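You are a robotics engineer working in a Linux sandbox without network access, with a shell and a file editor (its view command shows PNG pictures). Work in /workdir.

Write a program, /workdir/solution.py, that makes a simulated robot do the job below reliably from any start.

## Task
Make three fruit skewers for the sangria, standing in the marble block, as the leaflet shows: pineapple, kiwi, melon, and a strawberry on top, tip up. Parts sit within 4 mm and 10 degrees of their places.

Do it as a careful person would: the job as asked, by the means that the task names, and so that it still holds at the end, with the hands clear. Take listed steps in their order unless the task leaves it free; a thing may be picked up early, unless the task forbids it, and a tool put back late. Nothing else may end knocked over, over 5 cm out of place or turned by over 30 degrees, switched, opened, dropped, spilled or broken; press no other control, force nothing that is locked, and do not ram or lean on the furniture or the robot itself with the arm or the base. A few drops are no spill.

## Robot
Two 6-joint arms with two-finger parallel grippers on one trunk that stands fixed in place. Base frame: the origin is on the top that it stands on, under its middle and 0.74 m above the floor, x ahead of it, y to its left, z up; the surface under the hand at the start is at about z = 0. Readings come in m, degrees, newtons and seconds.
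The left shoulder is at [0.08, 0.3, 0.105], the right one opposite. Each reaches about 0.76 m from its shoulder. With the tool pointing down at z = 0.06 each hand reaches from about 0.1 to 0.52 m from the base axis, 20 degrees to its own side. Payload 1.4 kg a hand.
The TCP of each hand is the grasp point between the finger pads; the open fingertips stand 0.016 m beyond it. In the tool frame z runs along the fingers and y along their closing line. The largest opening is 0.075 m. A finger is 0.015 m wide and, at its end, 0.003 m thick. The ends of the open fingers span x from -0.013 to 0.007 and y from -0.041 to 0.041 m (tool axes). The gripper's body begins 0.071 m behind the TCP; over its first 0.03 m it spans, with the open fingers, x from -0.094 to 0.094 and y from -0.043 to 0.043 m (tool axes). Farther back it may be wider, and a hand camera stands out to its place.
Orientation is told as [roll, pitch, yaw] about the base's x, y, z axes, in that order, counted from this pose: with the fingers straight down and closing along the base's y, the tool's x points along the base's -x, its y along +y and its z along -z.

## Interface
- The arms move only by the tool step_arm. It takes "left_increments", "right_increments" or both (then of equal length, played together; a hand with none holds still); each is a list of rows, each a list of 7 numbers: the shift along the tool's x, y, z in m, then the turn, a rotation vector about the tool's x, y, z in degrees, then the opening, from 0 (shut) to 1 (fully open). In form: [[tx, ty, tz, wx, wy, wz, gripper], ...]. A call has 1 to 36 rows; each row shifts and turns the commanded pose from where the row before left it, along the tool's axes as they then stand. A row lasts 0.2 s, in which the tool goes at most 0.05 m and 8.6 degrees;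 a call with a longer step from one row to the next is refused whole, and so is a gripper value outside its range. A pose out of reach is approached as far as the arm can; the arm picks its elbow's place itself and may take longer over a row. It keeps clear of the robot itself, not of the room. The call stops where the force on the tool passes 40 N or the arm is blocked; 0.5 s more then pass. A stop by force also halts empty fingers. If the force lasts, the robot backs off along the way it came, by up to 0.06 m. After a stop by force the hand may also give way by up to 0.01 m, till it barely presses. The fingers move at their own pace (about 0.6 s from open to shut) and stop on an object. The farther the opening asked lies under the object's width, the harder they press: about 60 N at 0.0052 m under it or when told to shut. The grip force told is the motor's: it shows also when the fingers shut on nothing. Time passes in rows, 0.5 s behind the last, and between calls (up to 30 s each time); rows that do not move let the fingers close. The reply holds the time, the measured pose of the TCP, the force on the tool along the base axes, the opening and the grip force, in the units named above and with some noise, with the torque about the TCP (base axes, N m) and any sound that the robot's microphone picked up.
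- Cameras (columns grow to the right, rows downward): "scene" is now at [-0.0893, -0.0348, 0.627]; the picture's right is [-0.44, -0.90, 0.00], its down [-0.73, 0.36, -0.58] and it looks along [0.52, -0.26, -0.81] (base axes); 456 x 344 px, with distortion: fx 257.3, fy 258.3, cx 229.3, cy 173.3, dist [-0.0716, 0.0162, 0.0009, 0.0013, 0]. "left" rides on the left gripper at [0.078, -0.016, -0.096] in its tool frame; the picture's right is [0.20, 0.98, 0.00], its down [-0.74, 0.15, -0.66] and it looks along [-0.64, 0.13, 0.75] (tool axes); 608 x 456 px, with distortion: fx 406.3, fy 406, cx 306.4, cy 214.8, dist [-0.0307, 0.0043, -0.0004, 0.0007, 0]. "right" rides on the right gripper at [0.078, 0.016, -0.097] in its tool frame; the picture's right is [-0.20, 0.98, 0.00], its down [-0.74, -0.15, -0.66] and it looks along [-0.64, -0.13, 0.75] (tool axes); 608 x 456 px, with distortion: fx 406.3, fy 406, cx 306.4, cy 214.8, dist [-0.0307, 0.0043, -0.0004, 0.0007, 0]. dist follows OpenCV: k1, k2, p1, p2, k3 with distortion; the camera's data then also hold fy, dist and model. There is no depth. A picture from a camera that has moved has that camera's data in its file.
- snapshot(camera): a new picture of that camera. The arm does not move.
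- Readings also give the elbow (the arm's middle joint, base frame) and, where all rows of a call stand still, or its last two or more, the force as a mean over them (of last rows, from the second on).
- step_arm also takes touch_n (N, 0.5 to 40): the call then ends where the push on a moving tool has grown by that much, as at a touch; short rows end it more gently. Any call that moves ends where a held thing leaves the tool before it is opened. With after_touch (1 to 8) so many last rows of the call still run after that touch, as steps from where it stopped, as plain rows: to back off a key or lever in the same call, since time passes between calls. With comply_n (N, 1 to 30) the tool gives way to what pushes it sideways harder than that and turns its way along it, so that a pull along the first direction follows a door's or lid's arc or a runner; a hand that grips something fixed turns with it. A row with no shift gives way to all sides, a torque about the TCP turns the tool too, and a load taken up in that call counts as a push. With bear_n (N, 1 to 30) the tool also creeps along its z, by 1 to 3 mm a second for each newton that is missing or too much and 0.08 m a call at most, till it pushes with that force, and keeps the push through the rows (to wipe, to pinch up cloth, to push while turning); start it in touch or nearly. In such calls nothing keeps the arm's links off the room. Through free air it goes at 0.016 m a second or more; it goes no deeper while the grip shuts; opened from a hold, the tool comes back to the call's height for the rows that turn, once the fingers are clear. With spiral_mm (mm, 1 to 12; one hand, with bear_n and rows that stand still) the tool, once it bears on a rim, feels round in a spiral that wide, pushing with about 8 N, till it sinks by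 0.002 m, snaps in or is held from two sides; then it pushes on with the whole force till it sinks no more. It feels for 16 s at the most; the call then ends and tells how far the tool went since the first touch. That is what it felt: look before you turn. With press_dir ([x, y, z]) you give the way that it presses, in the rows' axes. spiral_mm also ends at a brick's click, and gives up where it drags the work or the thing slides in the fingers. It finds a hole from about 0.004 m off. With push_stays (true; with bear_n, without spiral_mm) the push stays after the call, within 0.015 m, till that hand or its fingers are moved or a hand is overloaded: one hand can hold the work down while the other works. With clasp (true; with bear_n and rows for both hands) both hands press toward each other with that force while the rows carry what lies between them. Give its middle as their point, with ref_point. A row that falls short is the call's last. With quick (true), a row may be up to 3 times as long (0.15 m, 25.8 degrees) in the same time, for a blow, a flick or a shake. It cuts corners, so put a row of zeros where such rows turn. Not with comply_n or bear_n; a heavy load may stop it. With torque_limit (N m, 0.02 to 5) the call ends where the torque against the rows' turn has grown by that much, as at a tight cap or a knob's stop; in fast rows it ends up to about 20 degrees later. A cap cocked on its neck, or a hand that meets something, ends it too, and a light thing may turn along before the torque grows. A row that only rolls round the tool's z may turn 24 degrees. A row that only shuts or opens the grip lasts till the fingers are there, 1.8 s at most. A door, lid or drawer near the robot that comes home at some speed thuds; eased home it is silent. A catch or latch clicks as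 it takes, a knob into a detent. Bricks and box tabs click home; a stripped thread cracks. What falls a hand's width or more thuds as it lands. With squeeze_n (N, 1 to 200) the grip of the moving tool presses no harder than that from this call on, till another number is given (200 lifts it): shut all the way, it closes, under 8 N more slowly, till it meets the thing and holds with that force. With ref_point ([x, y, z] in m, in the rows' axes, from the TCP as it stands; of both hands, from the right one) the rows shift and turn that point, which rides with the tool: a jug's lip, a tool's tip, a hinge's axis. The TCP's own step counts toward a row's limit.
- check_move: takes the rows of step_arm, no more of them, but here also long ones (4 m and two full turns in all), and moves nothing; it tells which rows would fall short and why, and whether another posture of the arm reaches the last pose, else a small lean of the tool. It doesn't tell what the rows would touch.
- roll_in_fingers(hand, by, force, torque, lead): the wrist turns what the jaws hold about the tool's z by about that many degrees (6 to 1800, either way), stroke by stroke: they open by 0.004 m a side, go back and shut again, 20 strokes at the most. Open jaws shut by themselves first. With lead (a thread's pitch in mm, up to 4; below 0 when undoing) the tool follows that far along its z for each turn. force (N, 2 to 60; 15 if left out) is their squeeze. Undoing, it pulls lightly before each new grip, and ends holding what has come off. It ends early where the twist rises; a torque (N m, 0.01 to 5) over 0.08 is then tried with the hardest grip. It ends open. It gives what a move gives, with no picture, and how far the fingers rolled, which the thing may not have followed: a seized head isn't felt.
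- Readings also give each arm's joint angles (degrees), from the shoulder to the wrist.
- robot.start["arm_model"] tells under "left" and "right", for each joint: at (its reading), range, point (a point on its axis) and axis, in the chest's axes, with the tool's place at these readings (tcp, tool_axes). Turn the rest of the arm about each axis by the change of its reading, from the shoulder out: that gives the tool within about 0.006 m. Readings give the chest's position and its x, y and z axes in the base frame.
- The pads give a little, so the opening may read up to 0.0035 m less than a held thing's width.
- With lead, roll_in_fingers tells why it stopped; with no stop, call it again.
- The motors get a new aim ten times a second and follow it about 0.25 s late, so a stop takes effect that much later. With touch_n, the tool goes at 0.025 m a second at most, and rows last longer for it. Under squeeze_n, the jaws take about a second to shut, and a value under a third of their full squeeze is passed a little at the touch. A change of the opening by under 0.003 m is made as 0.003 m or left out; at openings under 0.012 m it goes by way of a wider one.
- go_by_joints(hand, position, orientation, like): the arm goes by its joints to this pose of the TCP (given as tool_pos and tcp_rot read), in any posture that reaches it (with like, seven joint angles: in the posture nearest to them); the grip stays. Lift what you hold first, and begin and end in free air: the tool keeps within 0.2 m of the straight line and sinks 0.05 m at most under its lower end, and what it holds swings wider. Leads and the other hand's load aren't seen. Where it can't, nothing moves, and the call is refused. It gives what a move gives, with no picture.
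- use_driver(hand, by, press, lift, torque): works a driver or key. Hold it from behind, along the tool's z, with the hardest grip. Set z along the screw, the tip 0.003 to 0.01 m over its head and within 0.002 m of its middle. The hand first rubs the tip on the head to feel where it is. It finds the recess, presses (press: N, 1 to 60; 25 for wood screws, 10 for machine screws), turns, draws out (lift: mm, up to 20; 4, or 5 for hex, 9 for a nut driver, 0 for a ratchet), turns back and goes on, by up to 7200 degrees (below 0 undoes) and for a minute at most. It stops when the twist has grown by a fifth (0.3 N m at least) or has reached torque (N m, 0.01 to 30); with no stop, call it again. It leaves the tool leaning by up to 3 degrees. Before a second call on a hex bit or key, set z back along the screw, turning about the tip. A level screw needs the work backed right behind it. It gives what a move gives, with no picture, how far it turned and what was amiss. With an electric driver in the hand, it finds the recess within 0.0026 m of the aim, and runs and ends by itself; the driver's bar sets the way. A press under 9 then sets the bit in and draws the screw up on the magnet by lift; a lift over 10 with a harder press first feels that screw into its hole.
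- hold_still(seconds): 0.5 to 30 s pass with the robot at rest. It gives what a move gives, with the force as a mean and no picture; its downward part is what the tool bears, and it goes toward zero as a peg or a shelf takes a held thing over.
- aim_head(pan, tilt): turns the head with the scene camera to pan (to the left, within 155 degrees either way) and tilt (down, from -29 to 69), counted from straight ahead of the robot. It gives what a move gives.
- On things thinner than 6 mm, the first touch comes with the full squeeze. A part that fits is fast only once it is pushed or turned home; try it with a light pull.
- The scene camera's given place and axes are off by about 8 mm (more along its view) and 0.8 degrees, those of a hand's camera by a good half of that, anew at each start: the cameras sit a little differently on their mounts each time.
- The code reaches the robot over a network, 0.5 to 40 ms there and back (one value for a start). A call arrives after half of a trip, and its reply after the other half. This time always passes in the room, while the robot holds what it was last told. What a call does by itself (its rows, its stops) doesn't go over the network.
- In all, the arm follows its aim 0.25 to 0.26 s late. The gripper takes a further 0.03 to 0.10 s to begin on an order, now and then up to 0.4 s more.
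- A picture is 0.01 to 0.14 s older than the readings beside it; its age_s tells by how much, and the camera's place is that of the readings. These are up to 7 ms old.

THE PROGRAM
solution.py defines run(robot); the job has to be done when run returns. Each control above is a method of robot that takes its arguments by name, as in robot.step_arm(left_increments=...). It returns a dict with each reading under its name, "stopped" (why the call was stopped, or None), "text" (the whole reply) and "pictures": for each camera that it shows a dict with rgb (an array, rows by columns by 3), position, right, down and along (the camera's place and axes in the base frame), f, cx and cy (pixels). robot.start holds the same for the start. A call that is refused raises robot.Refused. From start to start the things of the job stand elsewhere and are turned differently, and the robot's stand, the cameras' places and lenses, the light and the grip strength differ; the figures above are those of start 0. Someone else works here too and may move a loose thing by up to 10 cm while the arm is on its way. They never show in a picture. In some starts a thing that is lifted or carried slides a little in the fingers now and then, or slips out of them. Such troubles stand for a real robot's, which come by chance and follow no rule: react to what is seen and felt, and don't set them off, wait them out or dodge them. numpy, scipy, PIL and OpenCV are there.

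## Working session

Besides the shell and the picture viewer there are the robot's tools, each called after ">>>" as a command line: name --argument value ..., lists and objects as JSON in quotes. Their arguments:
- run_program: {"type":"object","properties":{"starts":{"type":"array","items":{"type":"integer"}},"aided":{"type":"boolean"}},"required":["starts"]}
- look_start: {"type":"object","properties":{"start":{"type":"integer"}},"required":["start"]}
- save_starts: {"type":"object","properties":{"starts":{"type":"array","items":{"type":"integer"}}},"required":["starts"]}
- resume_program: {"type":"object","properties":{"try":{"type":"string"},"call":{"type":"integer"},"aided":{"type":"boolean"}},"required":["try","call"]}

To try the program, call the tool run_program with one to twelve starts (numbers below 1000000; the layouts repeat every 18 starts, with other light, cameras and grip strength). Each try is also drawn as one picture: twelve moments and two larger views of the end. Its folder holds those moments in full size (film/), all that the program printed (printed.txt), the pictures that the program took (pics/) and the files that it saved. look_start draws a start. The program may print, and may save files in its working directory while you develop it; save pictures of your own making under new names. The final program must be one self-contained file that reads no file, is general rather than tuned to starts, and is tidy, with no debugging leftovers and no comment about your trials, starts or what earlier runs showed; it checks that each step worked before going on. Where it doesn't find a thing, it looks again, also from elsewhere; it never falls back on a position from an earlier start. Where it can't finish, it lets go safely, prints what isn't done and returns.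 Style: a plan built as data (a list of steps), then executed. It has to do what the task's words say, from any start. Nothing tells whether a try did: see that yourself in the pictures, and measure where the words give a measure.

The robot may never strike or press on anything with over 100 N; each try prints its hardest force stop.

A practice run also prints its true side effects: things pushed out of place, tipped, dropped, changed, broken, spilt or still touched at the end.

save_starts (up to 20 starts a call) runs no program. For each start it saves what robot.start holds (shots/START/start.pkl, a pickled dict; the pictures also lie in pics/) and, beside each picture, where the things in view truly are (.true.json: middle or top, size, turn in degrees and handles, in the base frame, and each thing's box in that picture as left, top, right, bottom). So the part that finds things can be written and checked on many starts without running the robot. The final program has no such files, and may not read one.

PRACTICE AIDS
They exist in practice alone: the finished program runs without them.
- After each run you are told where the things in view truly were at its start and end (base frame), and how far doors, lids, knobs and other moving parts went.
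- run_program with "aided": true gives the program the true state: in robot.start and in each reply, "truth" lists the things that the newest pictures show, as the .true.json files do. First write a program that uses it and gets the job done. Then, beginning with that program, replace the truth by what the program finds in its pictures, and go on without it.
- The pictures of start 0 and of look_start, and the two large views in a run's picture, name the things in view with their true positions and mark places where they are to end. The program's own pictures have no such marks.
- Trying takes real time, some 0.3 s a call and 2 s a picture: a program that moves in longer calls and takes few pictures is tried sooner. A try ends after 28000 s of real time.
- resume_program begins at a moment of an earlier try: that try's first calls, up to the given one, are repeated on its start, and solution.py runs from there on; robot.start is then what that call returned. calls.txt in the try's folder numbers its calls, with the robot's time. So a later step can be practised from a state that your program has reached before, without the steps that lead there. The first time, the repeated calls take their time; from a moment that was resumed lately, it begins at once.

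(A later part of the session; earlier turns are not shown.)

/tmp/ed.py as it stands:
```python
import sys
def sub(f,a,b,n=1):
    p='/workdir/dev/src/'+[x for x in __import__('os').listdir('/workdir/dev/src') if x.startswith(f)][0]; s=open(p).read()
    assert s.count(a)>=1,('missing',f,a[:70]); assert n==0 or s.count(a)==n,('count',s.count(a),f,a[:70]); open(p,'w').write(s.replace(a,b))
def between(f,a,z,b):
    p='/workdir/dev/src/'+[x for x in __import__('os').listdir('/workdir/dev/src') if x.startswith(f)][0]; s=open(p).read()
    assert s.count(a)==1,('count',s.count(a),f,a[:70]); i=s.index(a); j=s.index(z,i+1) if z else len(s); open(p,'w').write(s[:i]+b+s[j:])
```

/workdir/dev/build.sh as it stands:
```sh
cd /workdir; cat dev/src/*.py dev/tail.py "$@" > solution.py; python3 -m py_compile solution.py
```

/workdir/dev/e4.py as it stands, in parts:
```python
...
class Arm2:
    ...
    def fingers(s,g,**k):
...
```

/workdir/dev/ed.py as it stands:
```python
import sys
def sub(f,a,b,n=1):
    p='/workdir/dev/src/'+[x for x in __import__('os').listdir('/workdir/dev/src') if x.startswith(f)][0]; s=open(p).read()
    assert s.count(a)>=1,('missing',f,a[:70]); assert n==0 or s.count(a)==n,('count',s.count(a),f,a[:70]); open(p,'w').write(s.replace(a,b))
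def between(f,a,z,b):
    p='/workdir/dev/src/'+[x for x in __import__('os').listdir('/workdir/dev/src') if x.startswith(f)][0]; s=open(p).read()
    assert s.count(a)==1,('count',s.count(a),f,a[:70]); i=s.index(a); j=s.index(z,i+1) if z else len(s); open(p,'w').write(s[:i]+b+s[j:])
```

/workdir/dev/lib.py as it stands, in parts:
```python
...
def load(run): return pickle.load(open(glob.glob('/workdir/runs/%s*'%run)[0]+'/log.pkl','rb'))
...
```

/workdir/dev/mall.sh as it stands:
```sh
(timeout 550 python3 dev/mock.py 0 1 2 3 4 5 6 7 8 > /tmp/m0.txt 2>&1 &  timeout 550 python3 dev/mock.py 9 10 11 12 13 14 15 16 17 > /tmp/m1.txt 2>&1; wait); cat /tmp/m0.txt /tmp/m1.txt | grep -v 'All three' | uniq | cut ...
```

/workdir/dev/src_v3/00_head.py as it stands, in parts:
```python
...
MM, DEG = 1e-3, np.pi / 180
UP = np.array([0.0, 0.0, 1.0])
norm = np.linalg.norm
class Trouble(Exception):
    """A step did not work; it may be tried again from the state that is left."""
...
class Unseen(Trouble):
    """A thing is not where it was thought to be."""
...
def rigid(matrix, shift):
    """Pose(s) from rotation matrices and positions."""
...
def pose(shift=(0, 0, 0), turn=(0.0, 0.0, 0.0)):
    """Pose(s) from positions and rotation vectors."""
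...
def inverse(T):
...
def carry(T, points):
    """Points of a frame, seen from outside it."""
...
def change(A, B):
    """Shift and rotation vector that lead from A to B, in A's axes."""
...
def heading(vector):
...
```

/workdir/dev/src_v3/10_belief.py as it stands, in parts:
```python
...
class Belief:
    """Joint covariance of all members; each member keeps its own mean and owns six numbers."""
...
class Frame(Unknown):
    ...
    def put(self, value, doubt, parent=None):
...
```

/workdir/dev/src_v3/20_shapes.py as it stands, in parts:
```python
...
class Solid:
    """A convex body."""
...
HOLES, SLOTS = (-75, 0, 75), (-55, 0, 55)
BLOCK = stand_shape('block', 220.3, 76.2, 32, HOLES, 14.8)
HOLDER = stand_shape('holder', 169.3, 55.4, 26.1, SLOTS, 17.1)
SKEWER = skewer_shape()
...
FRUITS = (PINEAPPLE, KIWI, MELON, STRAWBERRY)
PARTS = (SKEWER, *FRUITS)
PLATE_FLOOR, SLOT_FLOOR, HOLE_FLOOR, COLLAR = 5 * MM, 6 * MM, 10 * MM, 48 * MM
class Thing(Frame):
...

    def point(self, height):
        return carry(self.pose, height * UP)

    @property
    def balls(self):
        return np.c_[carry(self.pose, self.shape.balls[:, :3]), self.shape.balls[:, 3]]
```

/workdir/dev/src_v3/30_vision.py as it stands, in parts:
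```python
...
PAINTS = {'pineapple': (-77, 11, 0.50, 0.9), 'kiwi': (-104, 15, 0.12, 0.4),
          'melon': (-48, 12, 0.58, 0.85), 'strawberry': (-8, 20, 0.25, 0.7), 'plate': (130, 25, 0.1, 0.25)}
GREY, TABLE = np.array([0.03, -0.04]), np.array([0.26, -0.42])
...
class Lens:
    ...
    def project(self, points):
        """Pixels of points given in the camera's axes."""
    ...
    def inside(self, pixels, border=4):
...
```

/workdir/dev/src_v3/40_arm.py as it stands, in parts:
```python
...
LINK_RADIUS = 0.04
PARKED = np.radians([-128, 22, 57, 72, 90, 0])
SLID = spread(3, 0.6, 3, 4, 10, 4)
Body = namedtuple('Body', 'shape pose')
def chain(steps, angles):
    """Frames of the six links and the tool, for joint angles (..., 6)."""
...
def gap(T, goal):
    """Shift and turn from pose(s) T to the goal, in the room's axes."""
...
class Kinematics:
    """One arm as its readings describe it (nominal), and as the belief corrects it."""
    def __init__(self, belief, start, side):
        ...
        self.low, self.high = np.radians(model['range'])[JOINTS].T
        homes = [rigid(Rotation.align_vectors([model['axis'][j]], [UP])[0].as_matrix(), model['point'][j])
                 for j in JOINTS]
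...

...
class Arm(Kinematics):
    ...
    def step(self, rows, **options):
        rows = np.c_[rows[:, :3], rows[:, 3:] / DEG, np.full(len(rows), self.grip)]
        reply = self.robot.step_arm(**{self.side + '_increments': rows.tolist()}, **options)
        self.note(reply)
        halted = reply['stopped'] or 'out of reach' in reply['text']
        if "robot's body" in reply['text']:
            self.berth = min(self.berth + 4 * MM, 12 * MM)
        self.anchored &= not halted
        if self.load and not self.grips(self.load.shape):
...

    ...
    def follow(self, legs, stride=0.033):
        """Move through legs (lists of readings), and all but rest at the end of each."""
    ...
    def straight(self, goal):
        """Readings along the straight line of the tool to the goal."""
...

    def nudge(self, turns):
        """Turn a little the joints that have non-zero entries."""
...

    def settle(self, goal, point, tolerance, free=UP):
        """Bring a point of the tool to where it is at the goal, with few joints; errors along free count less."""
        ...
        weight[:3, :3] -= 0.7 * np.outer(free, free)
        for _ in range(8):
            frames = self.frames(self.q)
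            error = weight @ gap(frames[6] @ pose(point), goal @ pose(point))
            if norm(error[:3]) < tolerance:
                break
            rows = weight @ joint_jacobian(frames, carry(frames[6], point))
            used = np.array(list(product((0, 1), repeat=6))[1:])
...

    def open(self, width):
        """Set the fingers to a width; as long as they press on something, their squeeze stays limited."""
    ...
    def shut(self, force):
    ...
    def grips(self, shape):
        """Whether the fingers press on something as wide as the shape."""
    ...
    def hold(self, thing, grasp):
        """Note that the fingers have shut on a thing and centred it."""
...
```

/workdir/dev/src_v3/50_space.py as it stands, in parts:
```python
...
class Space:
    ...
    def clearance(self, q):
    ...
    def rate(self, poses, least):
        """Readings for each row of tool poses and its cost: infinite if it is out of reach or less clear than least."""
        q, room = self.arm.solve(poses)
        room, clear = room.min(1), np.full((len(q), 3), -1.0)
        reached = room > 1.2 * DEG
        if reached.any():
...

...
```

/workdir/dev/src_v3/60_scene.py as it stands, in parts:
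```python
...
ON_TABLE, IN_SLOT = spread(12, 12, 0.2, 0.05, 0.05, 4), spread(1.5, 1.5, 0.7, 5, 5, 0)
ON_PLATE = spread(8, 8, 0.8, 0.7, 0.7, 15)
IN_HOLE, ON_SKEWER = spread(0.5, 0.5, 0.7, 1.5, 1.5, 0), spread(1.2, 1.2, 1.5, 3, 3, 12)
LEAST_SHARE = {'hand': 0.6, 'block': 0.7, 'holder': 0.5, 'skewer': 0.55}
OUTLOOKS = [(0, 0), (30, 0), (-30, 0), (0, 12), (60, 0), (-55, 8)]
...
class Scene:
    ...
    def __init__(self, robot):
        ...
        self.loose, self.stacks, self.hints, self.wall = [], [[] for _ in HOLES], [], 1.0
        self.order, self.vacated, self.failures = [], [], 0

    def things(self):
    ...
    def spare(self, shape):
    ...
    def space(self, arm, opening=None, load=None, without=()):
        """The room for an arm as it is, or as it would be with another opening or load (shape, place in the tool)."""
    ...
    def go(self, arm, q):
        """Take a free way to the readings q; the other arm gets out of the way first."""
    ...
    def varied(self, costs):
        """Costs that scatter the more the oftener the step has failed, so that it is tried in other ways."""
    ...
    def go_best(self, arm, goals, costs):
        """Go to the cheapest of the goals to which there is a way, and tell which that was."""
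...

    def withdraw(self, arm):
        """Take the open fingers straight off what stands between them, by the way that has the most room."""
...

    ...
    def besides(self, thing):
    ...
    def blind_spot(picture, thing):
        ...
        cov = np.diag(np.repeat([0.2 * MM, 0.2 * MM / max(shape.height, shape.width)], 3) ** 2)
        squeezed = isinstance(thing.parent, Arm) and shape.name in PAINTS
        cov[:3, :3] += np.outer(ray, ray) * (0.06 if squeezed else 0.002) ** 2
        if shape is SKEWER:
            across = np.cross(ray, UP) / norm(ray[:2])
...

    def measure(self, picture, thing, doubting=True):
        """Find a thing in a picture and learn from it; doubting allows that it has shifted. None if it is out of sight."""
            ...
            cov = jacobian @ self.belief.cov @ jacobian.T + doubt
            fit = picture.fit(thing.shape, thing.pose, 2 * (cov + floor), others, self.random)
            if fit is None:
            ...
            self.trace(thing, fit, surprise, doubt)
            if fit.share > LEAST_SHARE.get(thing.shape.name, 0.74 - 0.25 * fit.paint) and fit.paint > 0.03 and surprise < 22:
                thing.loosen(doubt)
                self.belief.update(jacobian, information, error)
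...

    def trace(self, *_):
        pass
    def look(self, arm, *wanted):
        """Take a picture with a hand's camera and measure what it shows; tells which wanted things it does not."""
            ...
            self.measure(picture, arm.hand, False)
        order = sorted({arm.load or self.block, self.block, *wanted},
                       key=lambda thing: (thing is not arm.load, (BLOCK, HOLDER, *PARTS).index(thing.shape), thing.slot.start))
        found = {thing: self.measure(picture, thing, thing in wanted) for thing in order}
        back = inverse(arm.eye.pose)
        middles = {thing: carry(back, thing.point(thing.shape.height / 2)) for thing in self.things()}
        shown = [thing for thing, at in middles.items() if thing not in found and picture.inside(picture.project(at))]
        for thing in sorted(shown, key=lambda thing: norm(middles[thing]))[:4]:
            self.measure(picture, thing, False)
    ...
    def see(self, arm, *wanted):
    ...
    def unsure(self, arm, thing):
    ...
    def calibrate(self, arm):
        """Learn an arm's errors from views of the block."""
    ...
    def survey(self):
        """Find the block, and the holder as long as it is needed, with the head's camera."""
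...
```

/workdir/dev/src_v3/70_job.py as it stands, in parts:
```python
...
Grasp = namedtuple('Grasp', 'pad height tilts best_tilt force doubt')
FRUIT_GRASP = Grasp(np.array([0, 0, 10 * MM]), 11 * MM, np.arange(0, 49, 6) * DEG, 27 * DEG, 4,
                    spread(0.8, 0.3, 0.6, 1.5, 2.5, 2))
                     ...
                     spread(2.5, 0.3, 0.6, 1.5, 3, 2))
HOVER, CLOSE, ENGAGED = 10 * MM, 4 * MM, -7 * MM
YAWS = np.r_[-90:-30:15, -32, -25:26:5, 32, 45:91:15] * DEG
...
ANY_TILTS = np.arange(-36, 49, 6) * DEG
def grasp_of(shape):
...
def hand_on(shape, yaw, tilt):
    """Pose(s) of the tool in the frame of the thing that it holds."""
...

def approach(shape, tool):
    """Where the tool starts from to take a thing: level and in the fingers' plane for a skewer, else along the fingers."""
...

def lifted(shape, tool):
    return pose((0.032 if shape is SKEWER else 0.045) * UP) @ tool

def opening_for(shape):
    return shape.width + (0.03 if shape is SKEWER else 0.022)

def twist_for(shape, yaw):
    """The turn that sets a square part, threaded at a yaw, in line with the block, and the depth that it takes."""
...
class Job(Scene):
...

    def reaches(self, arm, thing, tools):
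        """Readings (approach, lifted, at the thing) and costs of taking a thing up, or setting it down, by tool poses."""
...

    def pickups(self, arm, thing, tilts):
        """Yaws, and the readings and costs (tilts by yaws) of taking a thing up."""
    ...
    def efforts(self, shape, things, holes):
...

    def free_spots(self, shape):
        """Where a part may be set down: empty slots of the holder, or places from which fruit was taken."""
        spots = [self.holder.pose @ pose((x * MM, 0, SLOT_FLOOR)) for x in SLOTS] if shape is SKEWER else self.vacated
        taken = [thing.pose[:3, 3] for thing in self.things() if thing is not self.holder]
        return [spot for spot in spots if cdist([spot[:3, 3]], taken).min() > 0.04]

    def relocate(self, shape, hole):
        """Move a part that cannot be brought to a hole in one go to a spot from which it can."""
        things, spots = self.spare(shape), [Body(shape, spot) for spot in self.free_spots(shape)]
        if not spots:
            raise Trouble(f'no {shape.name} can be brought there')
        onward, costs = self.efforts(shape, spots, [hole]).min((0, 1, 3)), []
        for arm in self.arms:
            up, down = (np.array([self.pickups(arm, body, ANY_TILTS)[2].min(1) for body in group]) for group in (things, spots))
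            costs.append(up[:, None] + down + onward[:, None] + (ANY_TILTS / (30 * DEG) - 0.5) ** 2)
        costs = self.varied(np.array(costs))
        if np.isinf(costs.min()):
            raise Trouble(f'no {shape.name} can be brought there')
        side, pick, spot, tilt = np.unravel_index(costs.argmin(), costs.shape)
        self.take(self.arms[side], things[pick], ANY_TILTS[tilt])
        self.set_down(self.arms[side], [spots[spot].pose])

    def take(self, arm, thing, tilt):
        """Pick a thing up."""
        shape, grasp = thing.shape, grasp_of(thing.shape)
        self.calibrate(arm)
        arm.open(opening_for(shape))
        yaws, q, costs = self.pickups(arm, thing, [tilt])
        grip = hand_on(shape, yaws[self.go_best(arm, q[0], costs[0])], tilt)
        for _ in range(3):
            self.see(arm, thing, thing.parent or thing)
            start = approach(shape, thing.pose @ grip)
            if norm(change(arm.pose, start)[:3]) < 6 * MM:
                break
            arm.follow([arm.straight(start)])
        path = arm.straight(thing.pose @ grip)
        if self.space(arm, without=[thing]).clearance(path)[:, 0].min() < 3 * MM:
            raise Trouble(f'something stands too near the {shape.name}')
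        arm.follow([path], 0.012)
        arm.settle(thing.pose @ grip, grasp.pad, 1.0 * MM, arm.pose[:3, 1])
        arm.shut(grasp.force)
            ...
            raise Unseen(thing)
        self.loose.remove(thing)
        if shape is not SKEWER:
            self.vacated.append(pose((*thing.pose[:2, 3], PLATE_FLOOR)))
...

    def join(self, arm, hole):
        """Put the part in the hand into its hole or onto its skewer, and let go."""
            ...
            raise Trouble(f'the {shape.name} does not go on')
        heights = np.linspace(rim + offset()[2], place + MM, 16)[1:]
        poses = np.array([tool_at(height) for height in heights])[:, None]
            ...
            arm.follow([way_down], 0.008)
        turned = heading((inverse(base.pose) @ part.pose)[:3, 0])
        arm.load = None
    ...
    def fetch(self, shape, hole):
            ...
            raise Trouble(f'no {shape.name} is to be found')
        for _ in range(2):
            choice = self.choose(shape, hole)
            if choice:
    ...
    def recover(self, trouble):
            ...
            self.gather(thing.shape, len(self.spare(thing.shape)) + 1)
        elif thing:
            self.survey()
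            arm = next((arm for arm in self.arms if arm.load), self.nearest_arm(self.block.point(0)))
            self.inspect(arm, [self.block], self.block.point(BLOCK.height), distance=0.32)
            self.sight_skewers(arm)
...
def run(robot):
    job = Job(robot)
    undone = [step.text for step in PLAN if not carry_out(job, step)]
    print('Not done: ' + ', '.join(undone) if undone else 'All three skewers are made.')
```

```bash
cd /workdir; for d in runs/019* runs/020*; do echo -n "$(basename $d | cut -c10-):"; grep " move " $d/log.txt | sed 's/.*legs to \[//; s/\].*//' | awk 'BEGIN{m=999}{if($3<m)m=$3; if($3<45)n++}END{printf "%d(%d) ",m,n}'; done; echo; grep -h "out of reach\|straight line" runs/0{17,19,20}*/printed.txt; python3 - <<'EOF'
exec(open('/workdir/dev/lib.py').read())
st=pickle.load(open('shots/0/start.pkl','rb')); k=Kinematics(Belief(),st,'right')
for a in (2,10,15,18,20,25,30,35,40,50):
    f=chain(k.steps,np.radians([0,20,a,50,90,0])-k.zero); print(a,round(norm(f[3,:3,3]-f[1,:3,3])*1000,1),end=' | ')
L=load('020_start62')
for n in (203,204): print(L[n][0],L[n][2]['left_joint angles'],L[n][2]['text'][:300])
EOF
```

```text
54:57(0) 55:57(0) 56:57(0) 57:33(2) 58:57(0) 60:57(0) 63:29(5) 66:21(5) 68:32(2) 69:57(0) 70:57(0) 71:57(0) 59:57(0) 61:57(0) 62:24(5) 64:57(0) 65:57(0) 67:57(0) 72:57(0) 74:57(0) 75:35(4) 78:57(0) 81:25(7) 89:57(0) 
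[155] pineapple 3: the right arm was stopped: out of reach
[158] pineapple 3: the right arm cannot follow a straight line there
[216] kiwi 3: the right arm cannot follow a straight line there
[26] finding the block, the skewers and the fruit: the right arm was stopped: out of reach
[34] finding the block, the skewers and the fruit: the right arm was stopped: out of reach
[42] finding the block, the skewers and the fruit: the right arm was stopped: out of reach
[50] finding the block, the skewers and the fruit: the right arm was stopped: out of reach
[58] finding the block, the skewers and the fruit: the right arm was stopped: out of reach
[271] kiwi 3: the left arm cannot follow a straight line there
[204] kiwi 1: the left arm was stopped: out of reach
[261] kiwi 3: the left arm was stopped: out of reach
[269] kiwi 2: the left arm cannot follow a straight line there
2 513.6 | 10 516.1 | 15 516.3 | 18 516.0 | 20 515.5 | 25 513.8 | 30 511.1 | 35 507.5 | 40 502.8 | 50 490.7 | step_arm [-17.0, 39.2, 0.0, 29.0, 79.0, 84.0, -12.7] clock: 363.1
left_tool_pos: [0.5271, 0.4349, 0.2308]
left_tcp_rot: [2.2, -33.2, 1.9]
left_ft_force: [8.5, 3.4, 5.6]
left_ft_torque: [-0.02, 0.06, 0.09]
left_opening: 0.0749
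left_grasp_force: 0.1
left_joint angles: [-17.0, 39.2, 0.0, 29.0, 79.0, 84.0, -12.7]
left_elbow: [0.2392, 0.355, 0.3091]
right_
step_arm [11.3, 44.2, 0.0, 20.6, 81.9, 82.1, -15.3] clock: 365.5
left_tool_pos: [0.5447, 0.1912, 0.2285]
left_tcp_rot: [2.4, -34.0, -29.7]
left_ft_force: [3.1, -0.1, 0.2]
left_ft_torque: [0.05, 0.05, 0.05]
left_opening: 0.0749
left_grasp_force: 0.1
left_joint angles: [11.3, 44.2, 0.0, 20.6, 81.9, 82.1, -15.3]
left_elbow: [0.2598, 0.2599, 0.294]
left 
```

```bash
cd /workdir; cat > /tmp/p1.py <<'EOF'
exec(open('/workdir/dev/ed.py').read())
sub('30',"'melon': (-48, 12, 0.58, 0.85)","'melon': (-48, 11, 0.47, 0.7)")
# squash
sub('20','''    def point(self, height):
        return carry(self.pose, height * UP)
''','''    def point(self, height):
        return carry(self.pose, height * UP)

    @property
    def squeezed(self):
        return isinstance(self.parent, Arm) and self.shape is not SKEWER and self.shape.name != 'hand'

    @property
    def looks(self):
        """The shape as it appears: fruit gives in a grip."""
        if not self.squeezed:
            return self.shape
        way, given = self.value[1, :3], max(1 - (self.parent.opening + 0.8 * MM) / self.shape.width, 0)
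        press = np.eye(3) - given * np.outer(way, way)
        return self.shape._replace(solids=[Solid(solid.points @ press) for solid in self.shape.solids],
                                   drawn=[cloud @ press for cloud in self.shape.drawn])
''')
sub('60','''        squeezed = isinstance(thing.parent, Arm) and shape.name in PAINTS
        cov[:3, :3] += np.outer(ray, ray) * (0.06 if squeezed else 0.002) ** 2
''','''        cov[:3, :3] += np.outer(ray, ray) * (0.03 if thing.squeezed else 0.002) ** 2
''')
sub('60',"fit = picture.fit(thing.shape, thing.pose, 2 * (cov + floor), others, self.random)","fit = picture.fit(thing.looks, thing.pose, 2 * (cov + floor), others, self.random)")
sub('60',"LEAST_SHARE = {'hand': 0.6, 'block': 0.7, 'holder': 0.5, 'skewer': 0.55}","LEAST_SHARE = {'hand': 0.6, 'block': 0.7, 'holder': 0.75, 'skewer': 0.55}")
sub('60','''            if fit.share > LEAST_SHARE.get(thing.shape.name, 0.74 - 0.25 * fit.paint) and fit.paint > 0.03 and surprise < 22:
''','''            least = LEAST_SHARE.get(thing.shape.name, 0.68 if thing.squeezed else 0.76 - 0.22 * fit.paint)
            if fit.share > least and fit.paint > 0.03 and surprise < 22:
''')
sub('60','''    def trace(self, *_):''','''    def measure_load(self, picture, arm):
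        """Find the part in the hand, even if it has turned far in the fingers."""
        part = arm.load
        if self.measure(picture, part):
            return True
        pad = grasp_of(part.shape).pad
        guesses = [arm.pose @ pose(pad, (0, turn, 0)) @ pose(-pad) @ part.value for turn in np.arange(-60, 61, 12) * DEG]
        fits = [picture.fit(part.looks, guess, part.doubt, self.besides(part), self.random) for guess in guesses]
        fit = max(filter(None, fits), key=lambda fit: fit.share, default=None)
        if not fit or fit.share < 0.62:
            return False
        part.put(inverse(arm.pose) @ fit.pose, part.doubt, arm)
        self.measure(picture, part, False)
        return True

    def trace(self, *_):''')
between('60',"        order = sorted({arm.load or self.block","        back = inverse(arm.eye.pose)",'''        found = {arm.load: self.measure_load(picture, arm)} if arm.load else {}
        for thing in sorted({self.block, *wanted} - set(found), key=lambda thing: ((BLOCK, HOLDER, *PARTS).index(thing.shape), thing.slot.start)):
            found[thing] = self.measure(picture, thing, thing in wanted)
''')
sub('60',"shown = [thing for thing, at in middles.items() if thing not in found and picture.inside(picture.project(at))]",
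"""shown = [thing for thing, at in middles.items()
                 if thing not in found and picture.inside(picture.project(at)) and not self.unsure(arm, thing)]""")
# arm
sub('40',"PARKED = ","STALLED = 3.3 * MM\nELBOW_LEAST = 25 * DEG\nPARKED = ")
sub('40',"        homes = [rigid(Rotation.align","        self.low[2] = ELBOW_LEAST\n        homes = [rigid(Rotation.align")
sub('40','''        reply = self.robot.step_arm(**{self.side + '_increments': rows.tolist()}, **options)
''','''        try:
            reply = self.robot.step_arm(**{self.side + '_increments': rows.tolist()}, **options)
        except self.robot.Refused as refusal:
            self.anchored = False
            raise Trouble(f'a move of the {self.side} arm was refused: {refusal}') from refusal
''')
sub('40','''    def nudge(self, turns):''','''    def creep(self, path):
        """Follow a straight path point by point, and no farther once the hand stays behind; tells how far short it ends."""
        goal = self.tool(path[-1])[:3, 3]
        way = (goal - self.pose[:3, 3]) / norm(goal - self.pose[:3, 3])
        for q in path:
            self.follow([[q]])
            if (self.tool(q) - self.pose)[:3, 3] @ way > STALLED:
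                break
        return (goal - self.pose[:3, 3]) @ way

    def nudge(self, turns):''')
sub('40','''        for _ in range(8):
            frames = self.frames(self.q)
            error = weight @ gap(frames[6] @ pose(point), goal @ pose(point))
            if norm(error[:3]) < tolerance:
                break
''','''        unfollowed = np.zeros(3)
        for count in range(8):
            frames = self.frames(self.q)
            error = weight @ gap(frames[6] @ pose(point), goal @ pose(point))
            unfollowed += error[:3] * (count > 0)
            if norm(error[:3]) < tolerance or norm(unfollowed) > 4.5 * MM:
                break
''')
sub('50',"        room, clear = room.min(1), np.full((len(q), 3), -1.0)\n","        room, clear = np.minimum(room, q[..., 2] - ELBOW_LEAST - 5 * DEG).min(1), np.full((len(q), 3), -1.0)\n")
# scene helpers
sub('60','''    def withdraw(self, arm):''','''    def advance(self, arm, space, poses, least, stride):
        """Take the tool through poses for as long as they are within reach and clear."""
        q, costs = space.rate(np.reshape(poses, (-1, 1, 4, 4)), least)
        way = q[:np.isfinite(costs).cumprod().sum(), 0]
        if len(way):
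            arm.follow([way], stride)

    def rise(self, arm):
        """Lift the hand straight up over everything, since things may not stand where they are thought to."""
        lacking = 0.19 - (arm.load or arm).pose[2, 3]
        if lacking > 0.02:
            self.advance(arm, self.space(arm), pose(np.outer(np.linspace(0.01, lacking, 12), UP)) @ arm.pose, -1, 0.02)

    def withdraw(self, arm):''')
sub('60',"self.order, self.vacated, self.failures = [], [], 0","self.order, self.vacated, self.failures, self.leeway = [], [], 0, 1.0")
# job
between('70',"def approach(shape, tool):","def lifted(",'''def approach(shape, tool, near=False):
    """Where the tool pauses on its way to a thing: level and in the fingers' plane for a skewer, else along the fingers."""
    if shape is SKEWER:
        return pose((0.02 if near else 0.05) * np.cross(UP, tool[..., :3, 1])) @ tool
    return tool @ pose(-(shape.height + 6 * MM if near else 0.075) * UP)


''')
between('70',"def opening_for(shape):","def twist_for(",'')
sub('70',"HOVER, CLOSE, ENGAGED =","TIGHT = 0.45\nHOVER, CLOSE, ENGAGED =")
between('70',"    def reaches(self","    def pickups(",'''    def opening_for(self, shape):
        return shape.width + self.leeway * (0.03 if shape is SKEWER else 0.022)

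    def reaches(self, arm, thing, tools):
        """Readings (approach, lifted, near, at the thing) and costs of taking a thing up, or setting it down, by tool poses."""
        shape = thing.shape
        poses = np.stack([approach(shape, tools), lifted(shape, tools), approach(shape, tools, True), tools], 1)
        return self.space(arm, self.opening_for(shape), without=[thing]).rate(poses, self.leeway * 7 * MM)

''')
between('70',"    def free_spots(","    def join(",'''    def free_spots(self, shape):
        """Where a part may be set down: empty slots of the holder, or places where fruit has stood."""
        spots = [self.holder.pose @ pose((x * MM, 0, SLOT_FLOOR)) for x in SLOTS] if shape is SKEWER else self.vacated
        taken = [thing.pose[:3, 3] for thing in self.things() if thing is not self.holder]
        return [Body(shape, spot) for spot in spots if cdist([spot[:3, 3]], taken).min() > 0.046]

    def relocate(self, things, spots, onward):
        """Move one of the things to one of the spots, each of which has an onward cost; tells whether there was a way."""
        costs = []
        for arm in self.arms:
            up, down = (np.array([self.pickups(arm, body, ANY_TILTS)[2].min(1) for body in group]) for group in (things, spots))
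            costs.append(up[:, None] + down + np.reshape(onward, (-1, 1)) + (ANY_TILTS / (30 * DEG) - 0.5) ** 2)
        costs = self.varied(np.array(costs))
        if np.isinf(costs.min()):
            return False
        side, pick, spot, tilt = np.unravel_index(costs.argmin(), costs.shape)
        self.take(self.arms[side], things[pick], ANY_TILTS[tilt])
        self.set_down(self.arms[side], [spots[spot]])
        return True

    def bring_nearer(self, shape, hole):
        """Move a part that cannot be brought to a hole in one go to a spot from which it can."""
        spots = self.free_spots(shape)
        return bool(spots) and self.relocate(self.spare(shape), spots, self.efforts(shape, spots, [hole]).min((0, 1, 3)))

    def make_room(self, part):
        """Move away a fruit that crowds a part."""
        def apart(body):
            return norm(body.pose[:2, 3] - part.pose[:2, 3])

        for neighbour in sorted((thing for thing in self.loose if thing.shape is not SKEWER and 0 < apart(thing) < 0.07), key=apart):
            spots = [spot for spot in self.free_spots(neighbour.shape) if apart(spot) > 0.07]
            if spots and self.relocate([neighbour], spots, 0):
                return

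    def close_in(self, arm, thing, goal):
        """Readings along a straight and free way of the open fingers toward a thing."""
        path = arm.straight(goal)
        if self.space(arm, without=[thing]).clearance(path)[:, 0].min() < self.leeway * 3 * MM:
            raise Trouble(f'something stands too near the {thing.shape.name}')
        return path

    def take(self, arm, thing, tilt):
        """Pick a thing up; it is looked at on the way, and the last stretch is felt."""
        shape, grasp = thing.shape, grasp_of(thing.shape)
        self.calibrate(arm)
        arm.open(self.opening_for(shape))
        yaws, q, costs = self.pickups(arm, thing, [tilt])
        grip = hand_on(shape, yaws[self.go_best(arm, q[0], costs[0])], tilt)
        self.see(arm, thing, thing.parent or thing)
        for near in (False, False, True, True):
            station = approach(shape, thing.pose @ grip, near)
            if norm(change(arm.pose, station)[:3]) > 6 * MM:
                arm.follow([self.close_in(arm, thing, station)], 0.012)
                self.see(arm, thing, thing.parent or thing)
        if arm.creep(self.close_in(arm, thing, thing.pose @ grip)) < STALLED:
            arm.settle(thing.pose @ grip, grasp.pad, 1.0 * MM, arm.pose[:3, 1])
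            arm.shut(grasp.force)
        if not arm.grips(shape):
            arm.open(self.opening_for(shape))
            arm.follow([arm.straight(station)], 0.012)
            raise Unseen(thing)
        self.remove(thing)
        arm.hold(thing, grasp)
        arm.follow([arm.straight(lifted(shape, arm.pose))], 0.012)

    def remove(self, thing):
        """Note that a loose thing has left its place."""
        self.loose.remove(thing)
        if thing.shape is not SKEWER:
            self.vacated.append(pose((*thing.pose[:2, 3], PLATE_FLOOR)))

    def set_down(self, arm, spots):
        """Stand the part in the hand on the handiest of the spots, and let go."""
        part, shape = arm.load, arm.load.shape
        if not spots:
            raise Trouble(f'there is no room to set the {shape.name} down')
        turns = pose(MM * UP, np.outer(np.arange(0, 360, 10) * DEG, UP))
        places = np.vstack([spot.pose @ turns for spot in spots])
        q, costs = self.reaches(arm, part, places @ inverse(part.value))
        place = places[self.go_best(arm, q[:, 1], costs)]
        self.look(arm, part)
        tool = place @ inverse(part.value)
        arm.settle(lifted(shape, tool), part.value[:3, 3], MM)
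        if arm.creep(arm.straight(tool)) > 2 * STALLED:
            arm.follow([arm.straight(lifted(shape, tool))], 0.012)
            raise Trouble(f'something is in the way of the {shape.name}')
        place = part.pose
        arm.load = None
        arm.open(self.opening_for(shape))
        if shape is SKEWER:
            part.put(inverse(self.holder.pose) @ place, IN_SLOT, self.holder)
        else:
            part.put(pose((*place[:2, 3], PLATE_FLOOR), heading(place[:3, 0]) * UP), ON_PLATE)
        self.loose.append(part)
        self.withdraw(arm)

''')
between('70',"        heights = np.linspace(rim + offset()","        turned = heading((inverse(base.pose)",'''        way_down = [tool_at(height) for height in np.linspace(rim + offset()[2], place + MM, 16)[1:]]
        self.advance(arm, self.space(arm, shape.width + 0.014, without=[part]), way_down, 6 * MM, 0.008)
''')
between('70',"        for _ in range(2):\n            choice = self.choose","        raise Trouble(f'no {shape.name} can be brought there')\n\n    def finish",'''        for leeway in (1, 1, TIGHT, TIGHT, TIGHT):
            self.leeway = leeway
            choice = self.choose(shape, hole)
            if choice:
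                self.take(*choice)
                return choice[0]
            if not self.bring_nearer(shape, hole) and leeway == TIGHT:
                self.make_room(self.spare(shape)[0])
''')
sub('70','''            self.loose.remove(thing)
            self.hints.append((1, thing.shape, thing.point(0)))''','''            self.remove(thing)
            self.hints.append((1, thing.shape, thing.point(0)))''')
sub('70','''        elif thing:
            self.survey()''','''        elif thing:
            for arm in self.arms:
                self.rise(arm)
            self.survey()''')
sub('70','''    undone = [step.text for step in PLAN if not carry_out(job, step)]
    print('Not done: ' + ', '.join(undone) if undone else 'All three skewers are made.')''','''    undone = [step for step in PLAN if not carry_out(job, step)]
    if undone:
        undone = [step for step in PLAN if (step in undone or step is PLAN[-1]) and not carry_out(job, step)]
    print('Not done: ' + ', '.join(step.text for step in undone) if undone else 'All three skewers are made.')''')
sub('70',"FRUIT_GRASP = Grasp(np.array([0, 0, 10 * MM]), 11 * MM, np.arange(0, 49, 6) * DEG, 27 * DEG, 4,","FRUIT_GRASP = Grasp(np.array([0, 0, 10 * MM]), 11 * MM, np.arange(0, 49, 6) * DEG, 27 * DEG, 3,")
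EOF
python3 /tmp/p1.py && bash dev/build.sh && export OMP_NUM_THREADS=1 OPENBLAS_NUM_THREADS=1 && bash dev/mall.sh
```

```text
0 calls 286 pics 100 rows 1818 34s Rsk13 Rsk18 Rsk13 Rpi24 Rpi24 Rpi30 Rki24 Rki30 Rki24 Rme24 Rme24 Rme30 Rst24 Rst24 Rst24
1 calls 287 pics 100 rows 2002 25s Rsk13 Rsk18 Rsk18 Rpi18 Rpi24 Rpi30 Rki24 Rki24 Rki30 Rme24 Rme24 Rme30 Rst24 Rst24 Rst30
2 calls 288 pics 100 rows 2004 28s Rsk13 Rsk18 Rsk13 Rpi12 Rpi24 Rpi30 Rki24 Rki24 Rki30 Rme24 Rme24 Rme30 Rst30 Rst24 Rst30
3 calls 305 pics 106 rows 2300 34s Lsk23 Rsk18 Rsk13 Rpi24 Rpi30 Rpi42 Rki24 Rki24 Lki30 Lme24 Lme24 Rme24 Rst30 Rst24 Rst30
4 calls 288 pics 100 rows 2121 24s Rsk13 Rsk18 Rsk18 Rpi18 Rpi30 Rpi30 Rki24 Rki24 Rki30 Rme24 Rme24 Rme30 Rst24 Rst24 Rst30
5 calls 286 pics 100 rows 1891 30s Rsk13 Rsk13 Rsk13 Rpi24 Rpi30 Rpi30 Rki24 Rki30 Rki24 Rme24 Rme24 Rme24 Rst30 Rst24 Rst24
kiwi 3: the right arm cannot get there
6 calls 286 pics 100 rows 2004 22s Rsk13 Rsk18 Rsk18 Rpi24 Rpi24 Rpi30 Rki24 Rki24 Rki30 Rme24 Rme30 Rme30 Rst24 Rst24 Rst30
7 calls 285 pics 100 rows 1884 25s Rsk13 Rsk18 Rsk18 Rpi24 Rpi30 Rpi30 Rki24 Rki30 Rki30 Rme24 Rme24 Rme30 Rst30 Rst24 Rst30
8 calls 286 pics 100 rows 1974 27s Rsk13 Rsk13 Rsk13 Rpi24 Rpi24 Rpi30 Rki24 Rki24 Rki30 Rme24 Rme30 Rme30 Rst24 Rst24 Rst30
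9 calls 343 pics 109 rows 2703 46s Rsk23 Rsk23 Lsk23 Lpi36 Rpi30 Lpi18 Lki30 Rki24 Rki24 Lme30 Lme24 Rme-12 Rme24 Rst24 Lst24 Rst24
10 calls 285 pics 100 rows 1918 34s Rsk13 Rsk18 Rsk13 Rpi18 Rpi30 Rpi30 Rki24 Rki24 Rki30 Rme24 Rme24 Rme30 Rst30 Rst30 Rst30
11 calls 285 pics 100 rows 1908 39s Rsk13 Rsk23 Rsk13 Rpi24 Rpi24 Rpi30 Rki24 Rki24 Rki30 Rme24 Rme24 Rme30 Rst24 Rst24 Rst30
12 calls 301 pics 106 rows 2172 41s Rsk13 Rsk13 Rsk13 Rpi24 Rpi24 Rpi12 Rki24 Rki24 Lki24 Lme24 Lme24 Rme24 Rst24 Rst24 Rst30
13 calls 287 pics 100 rows 2001 28s Rsk13 Rsk13 Rsk13 Rpi24 Rpi24 Rpi30 Rki24 Rki30 Rki30 Rme24 Rme24 Rme30 Rst24 Rst24 Rst30
14 calls 287 pics 100 rows 1941 27s Lsk18 Lsk18 Lsk18 Lpi18 Lpi18 Lpi30 Lki24 Lki30 Lki30 Lme24 Lme30 Lme24 Lst24 Lst36 Lst42
15 calls 288 pics 100 rows 2044 27s Rsk13 Rsk23 Rsk18 Rpi18 Rpi24 Rpi30 Rki24 Rki24 Rki30 Rme24 Rme24 Rme30 Rst24 Rst24 Rst30
16 calls 288 pics 100 rows 2025 23s Rsk13 Rsk18 Rsk18 Rpi24 Rpi24 Rpi30 Rki24 Rki24 Rki30 Rme24 Rme24 Rme30 Rst24 Rst24 Rst30
17 calls 286 pics 100 rows 2056 24s Rsk13 Rsk18 Rsk13 Rpi24 Rpi24 Rpi30 Rki24 Rki24 Rki30 Rme24 Rme24 Rme30 Rst30 Rst24 Rst30
```

```bash
cd /workdir; python3 - <<'EOF'
exec(open('/workdir/dev/ed.py').read())
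sub('20',"isinstance(self.parent, Arm) and self.shape is not SKEWER and self.shape.name != 'hand'","isinstance(self.parent, Arm) and self.shape in FRUITS")
EOF
bash dev/build.sh; python3 dev/mock.py 3
```

```text
All three skewers are made.
3 calls 305 pics 106 rows 2300 29s Lsk23 Rsk18 Rsk13 Rpi24 Rpi30 Rpi42 Rki24 Rki24 Lki30 Lme24 Lme24 Rme24 Rst30 Rst24 Rst30
```

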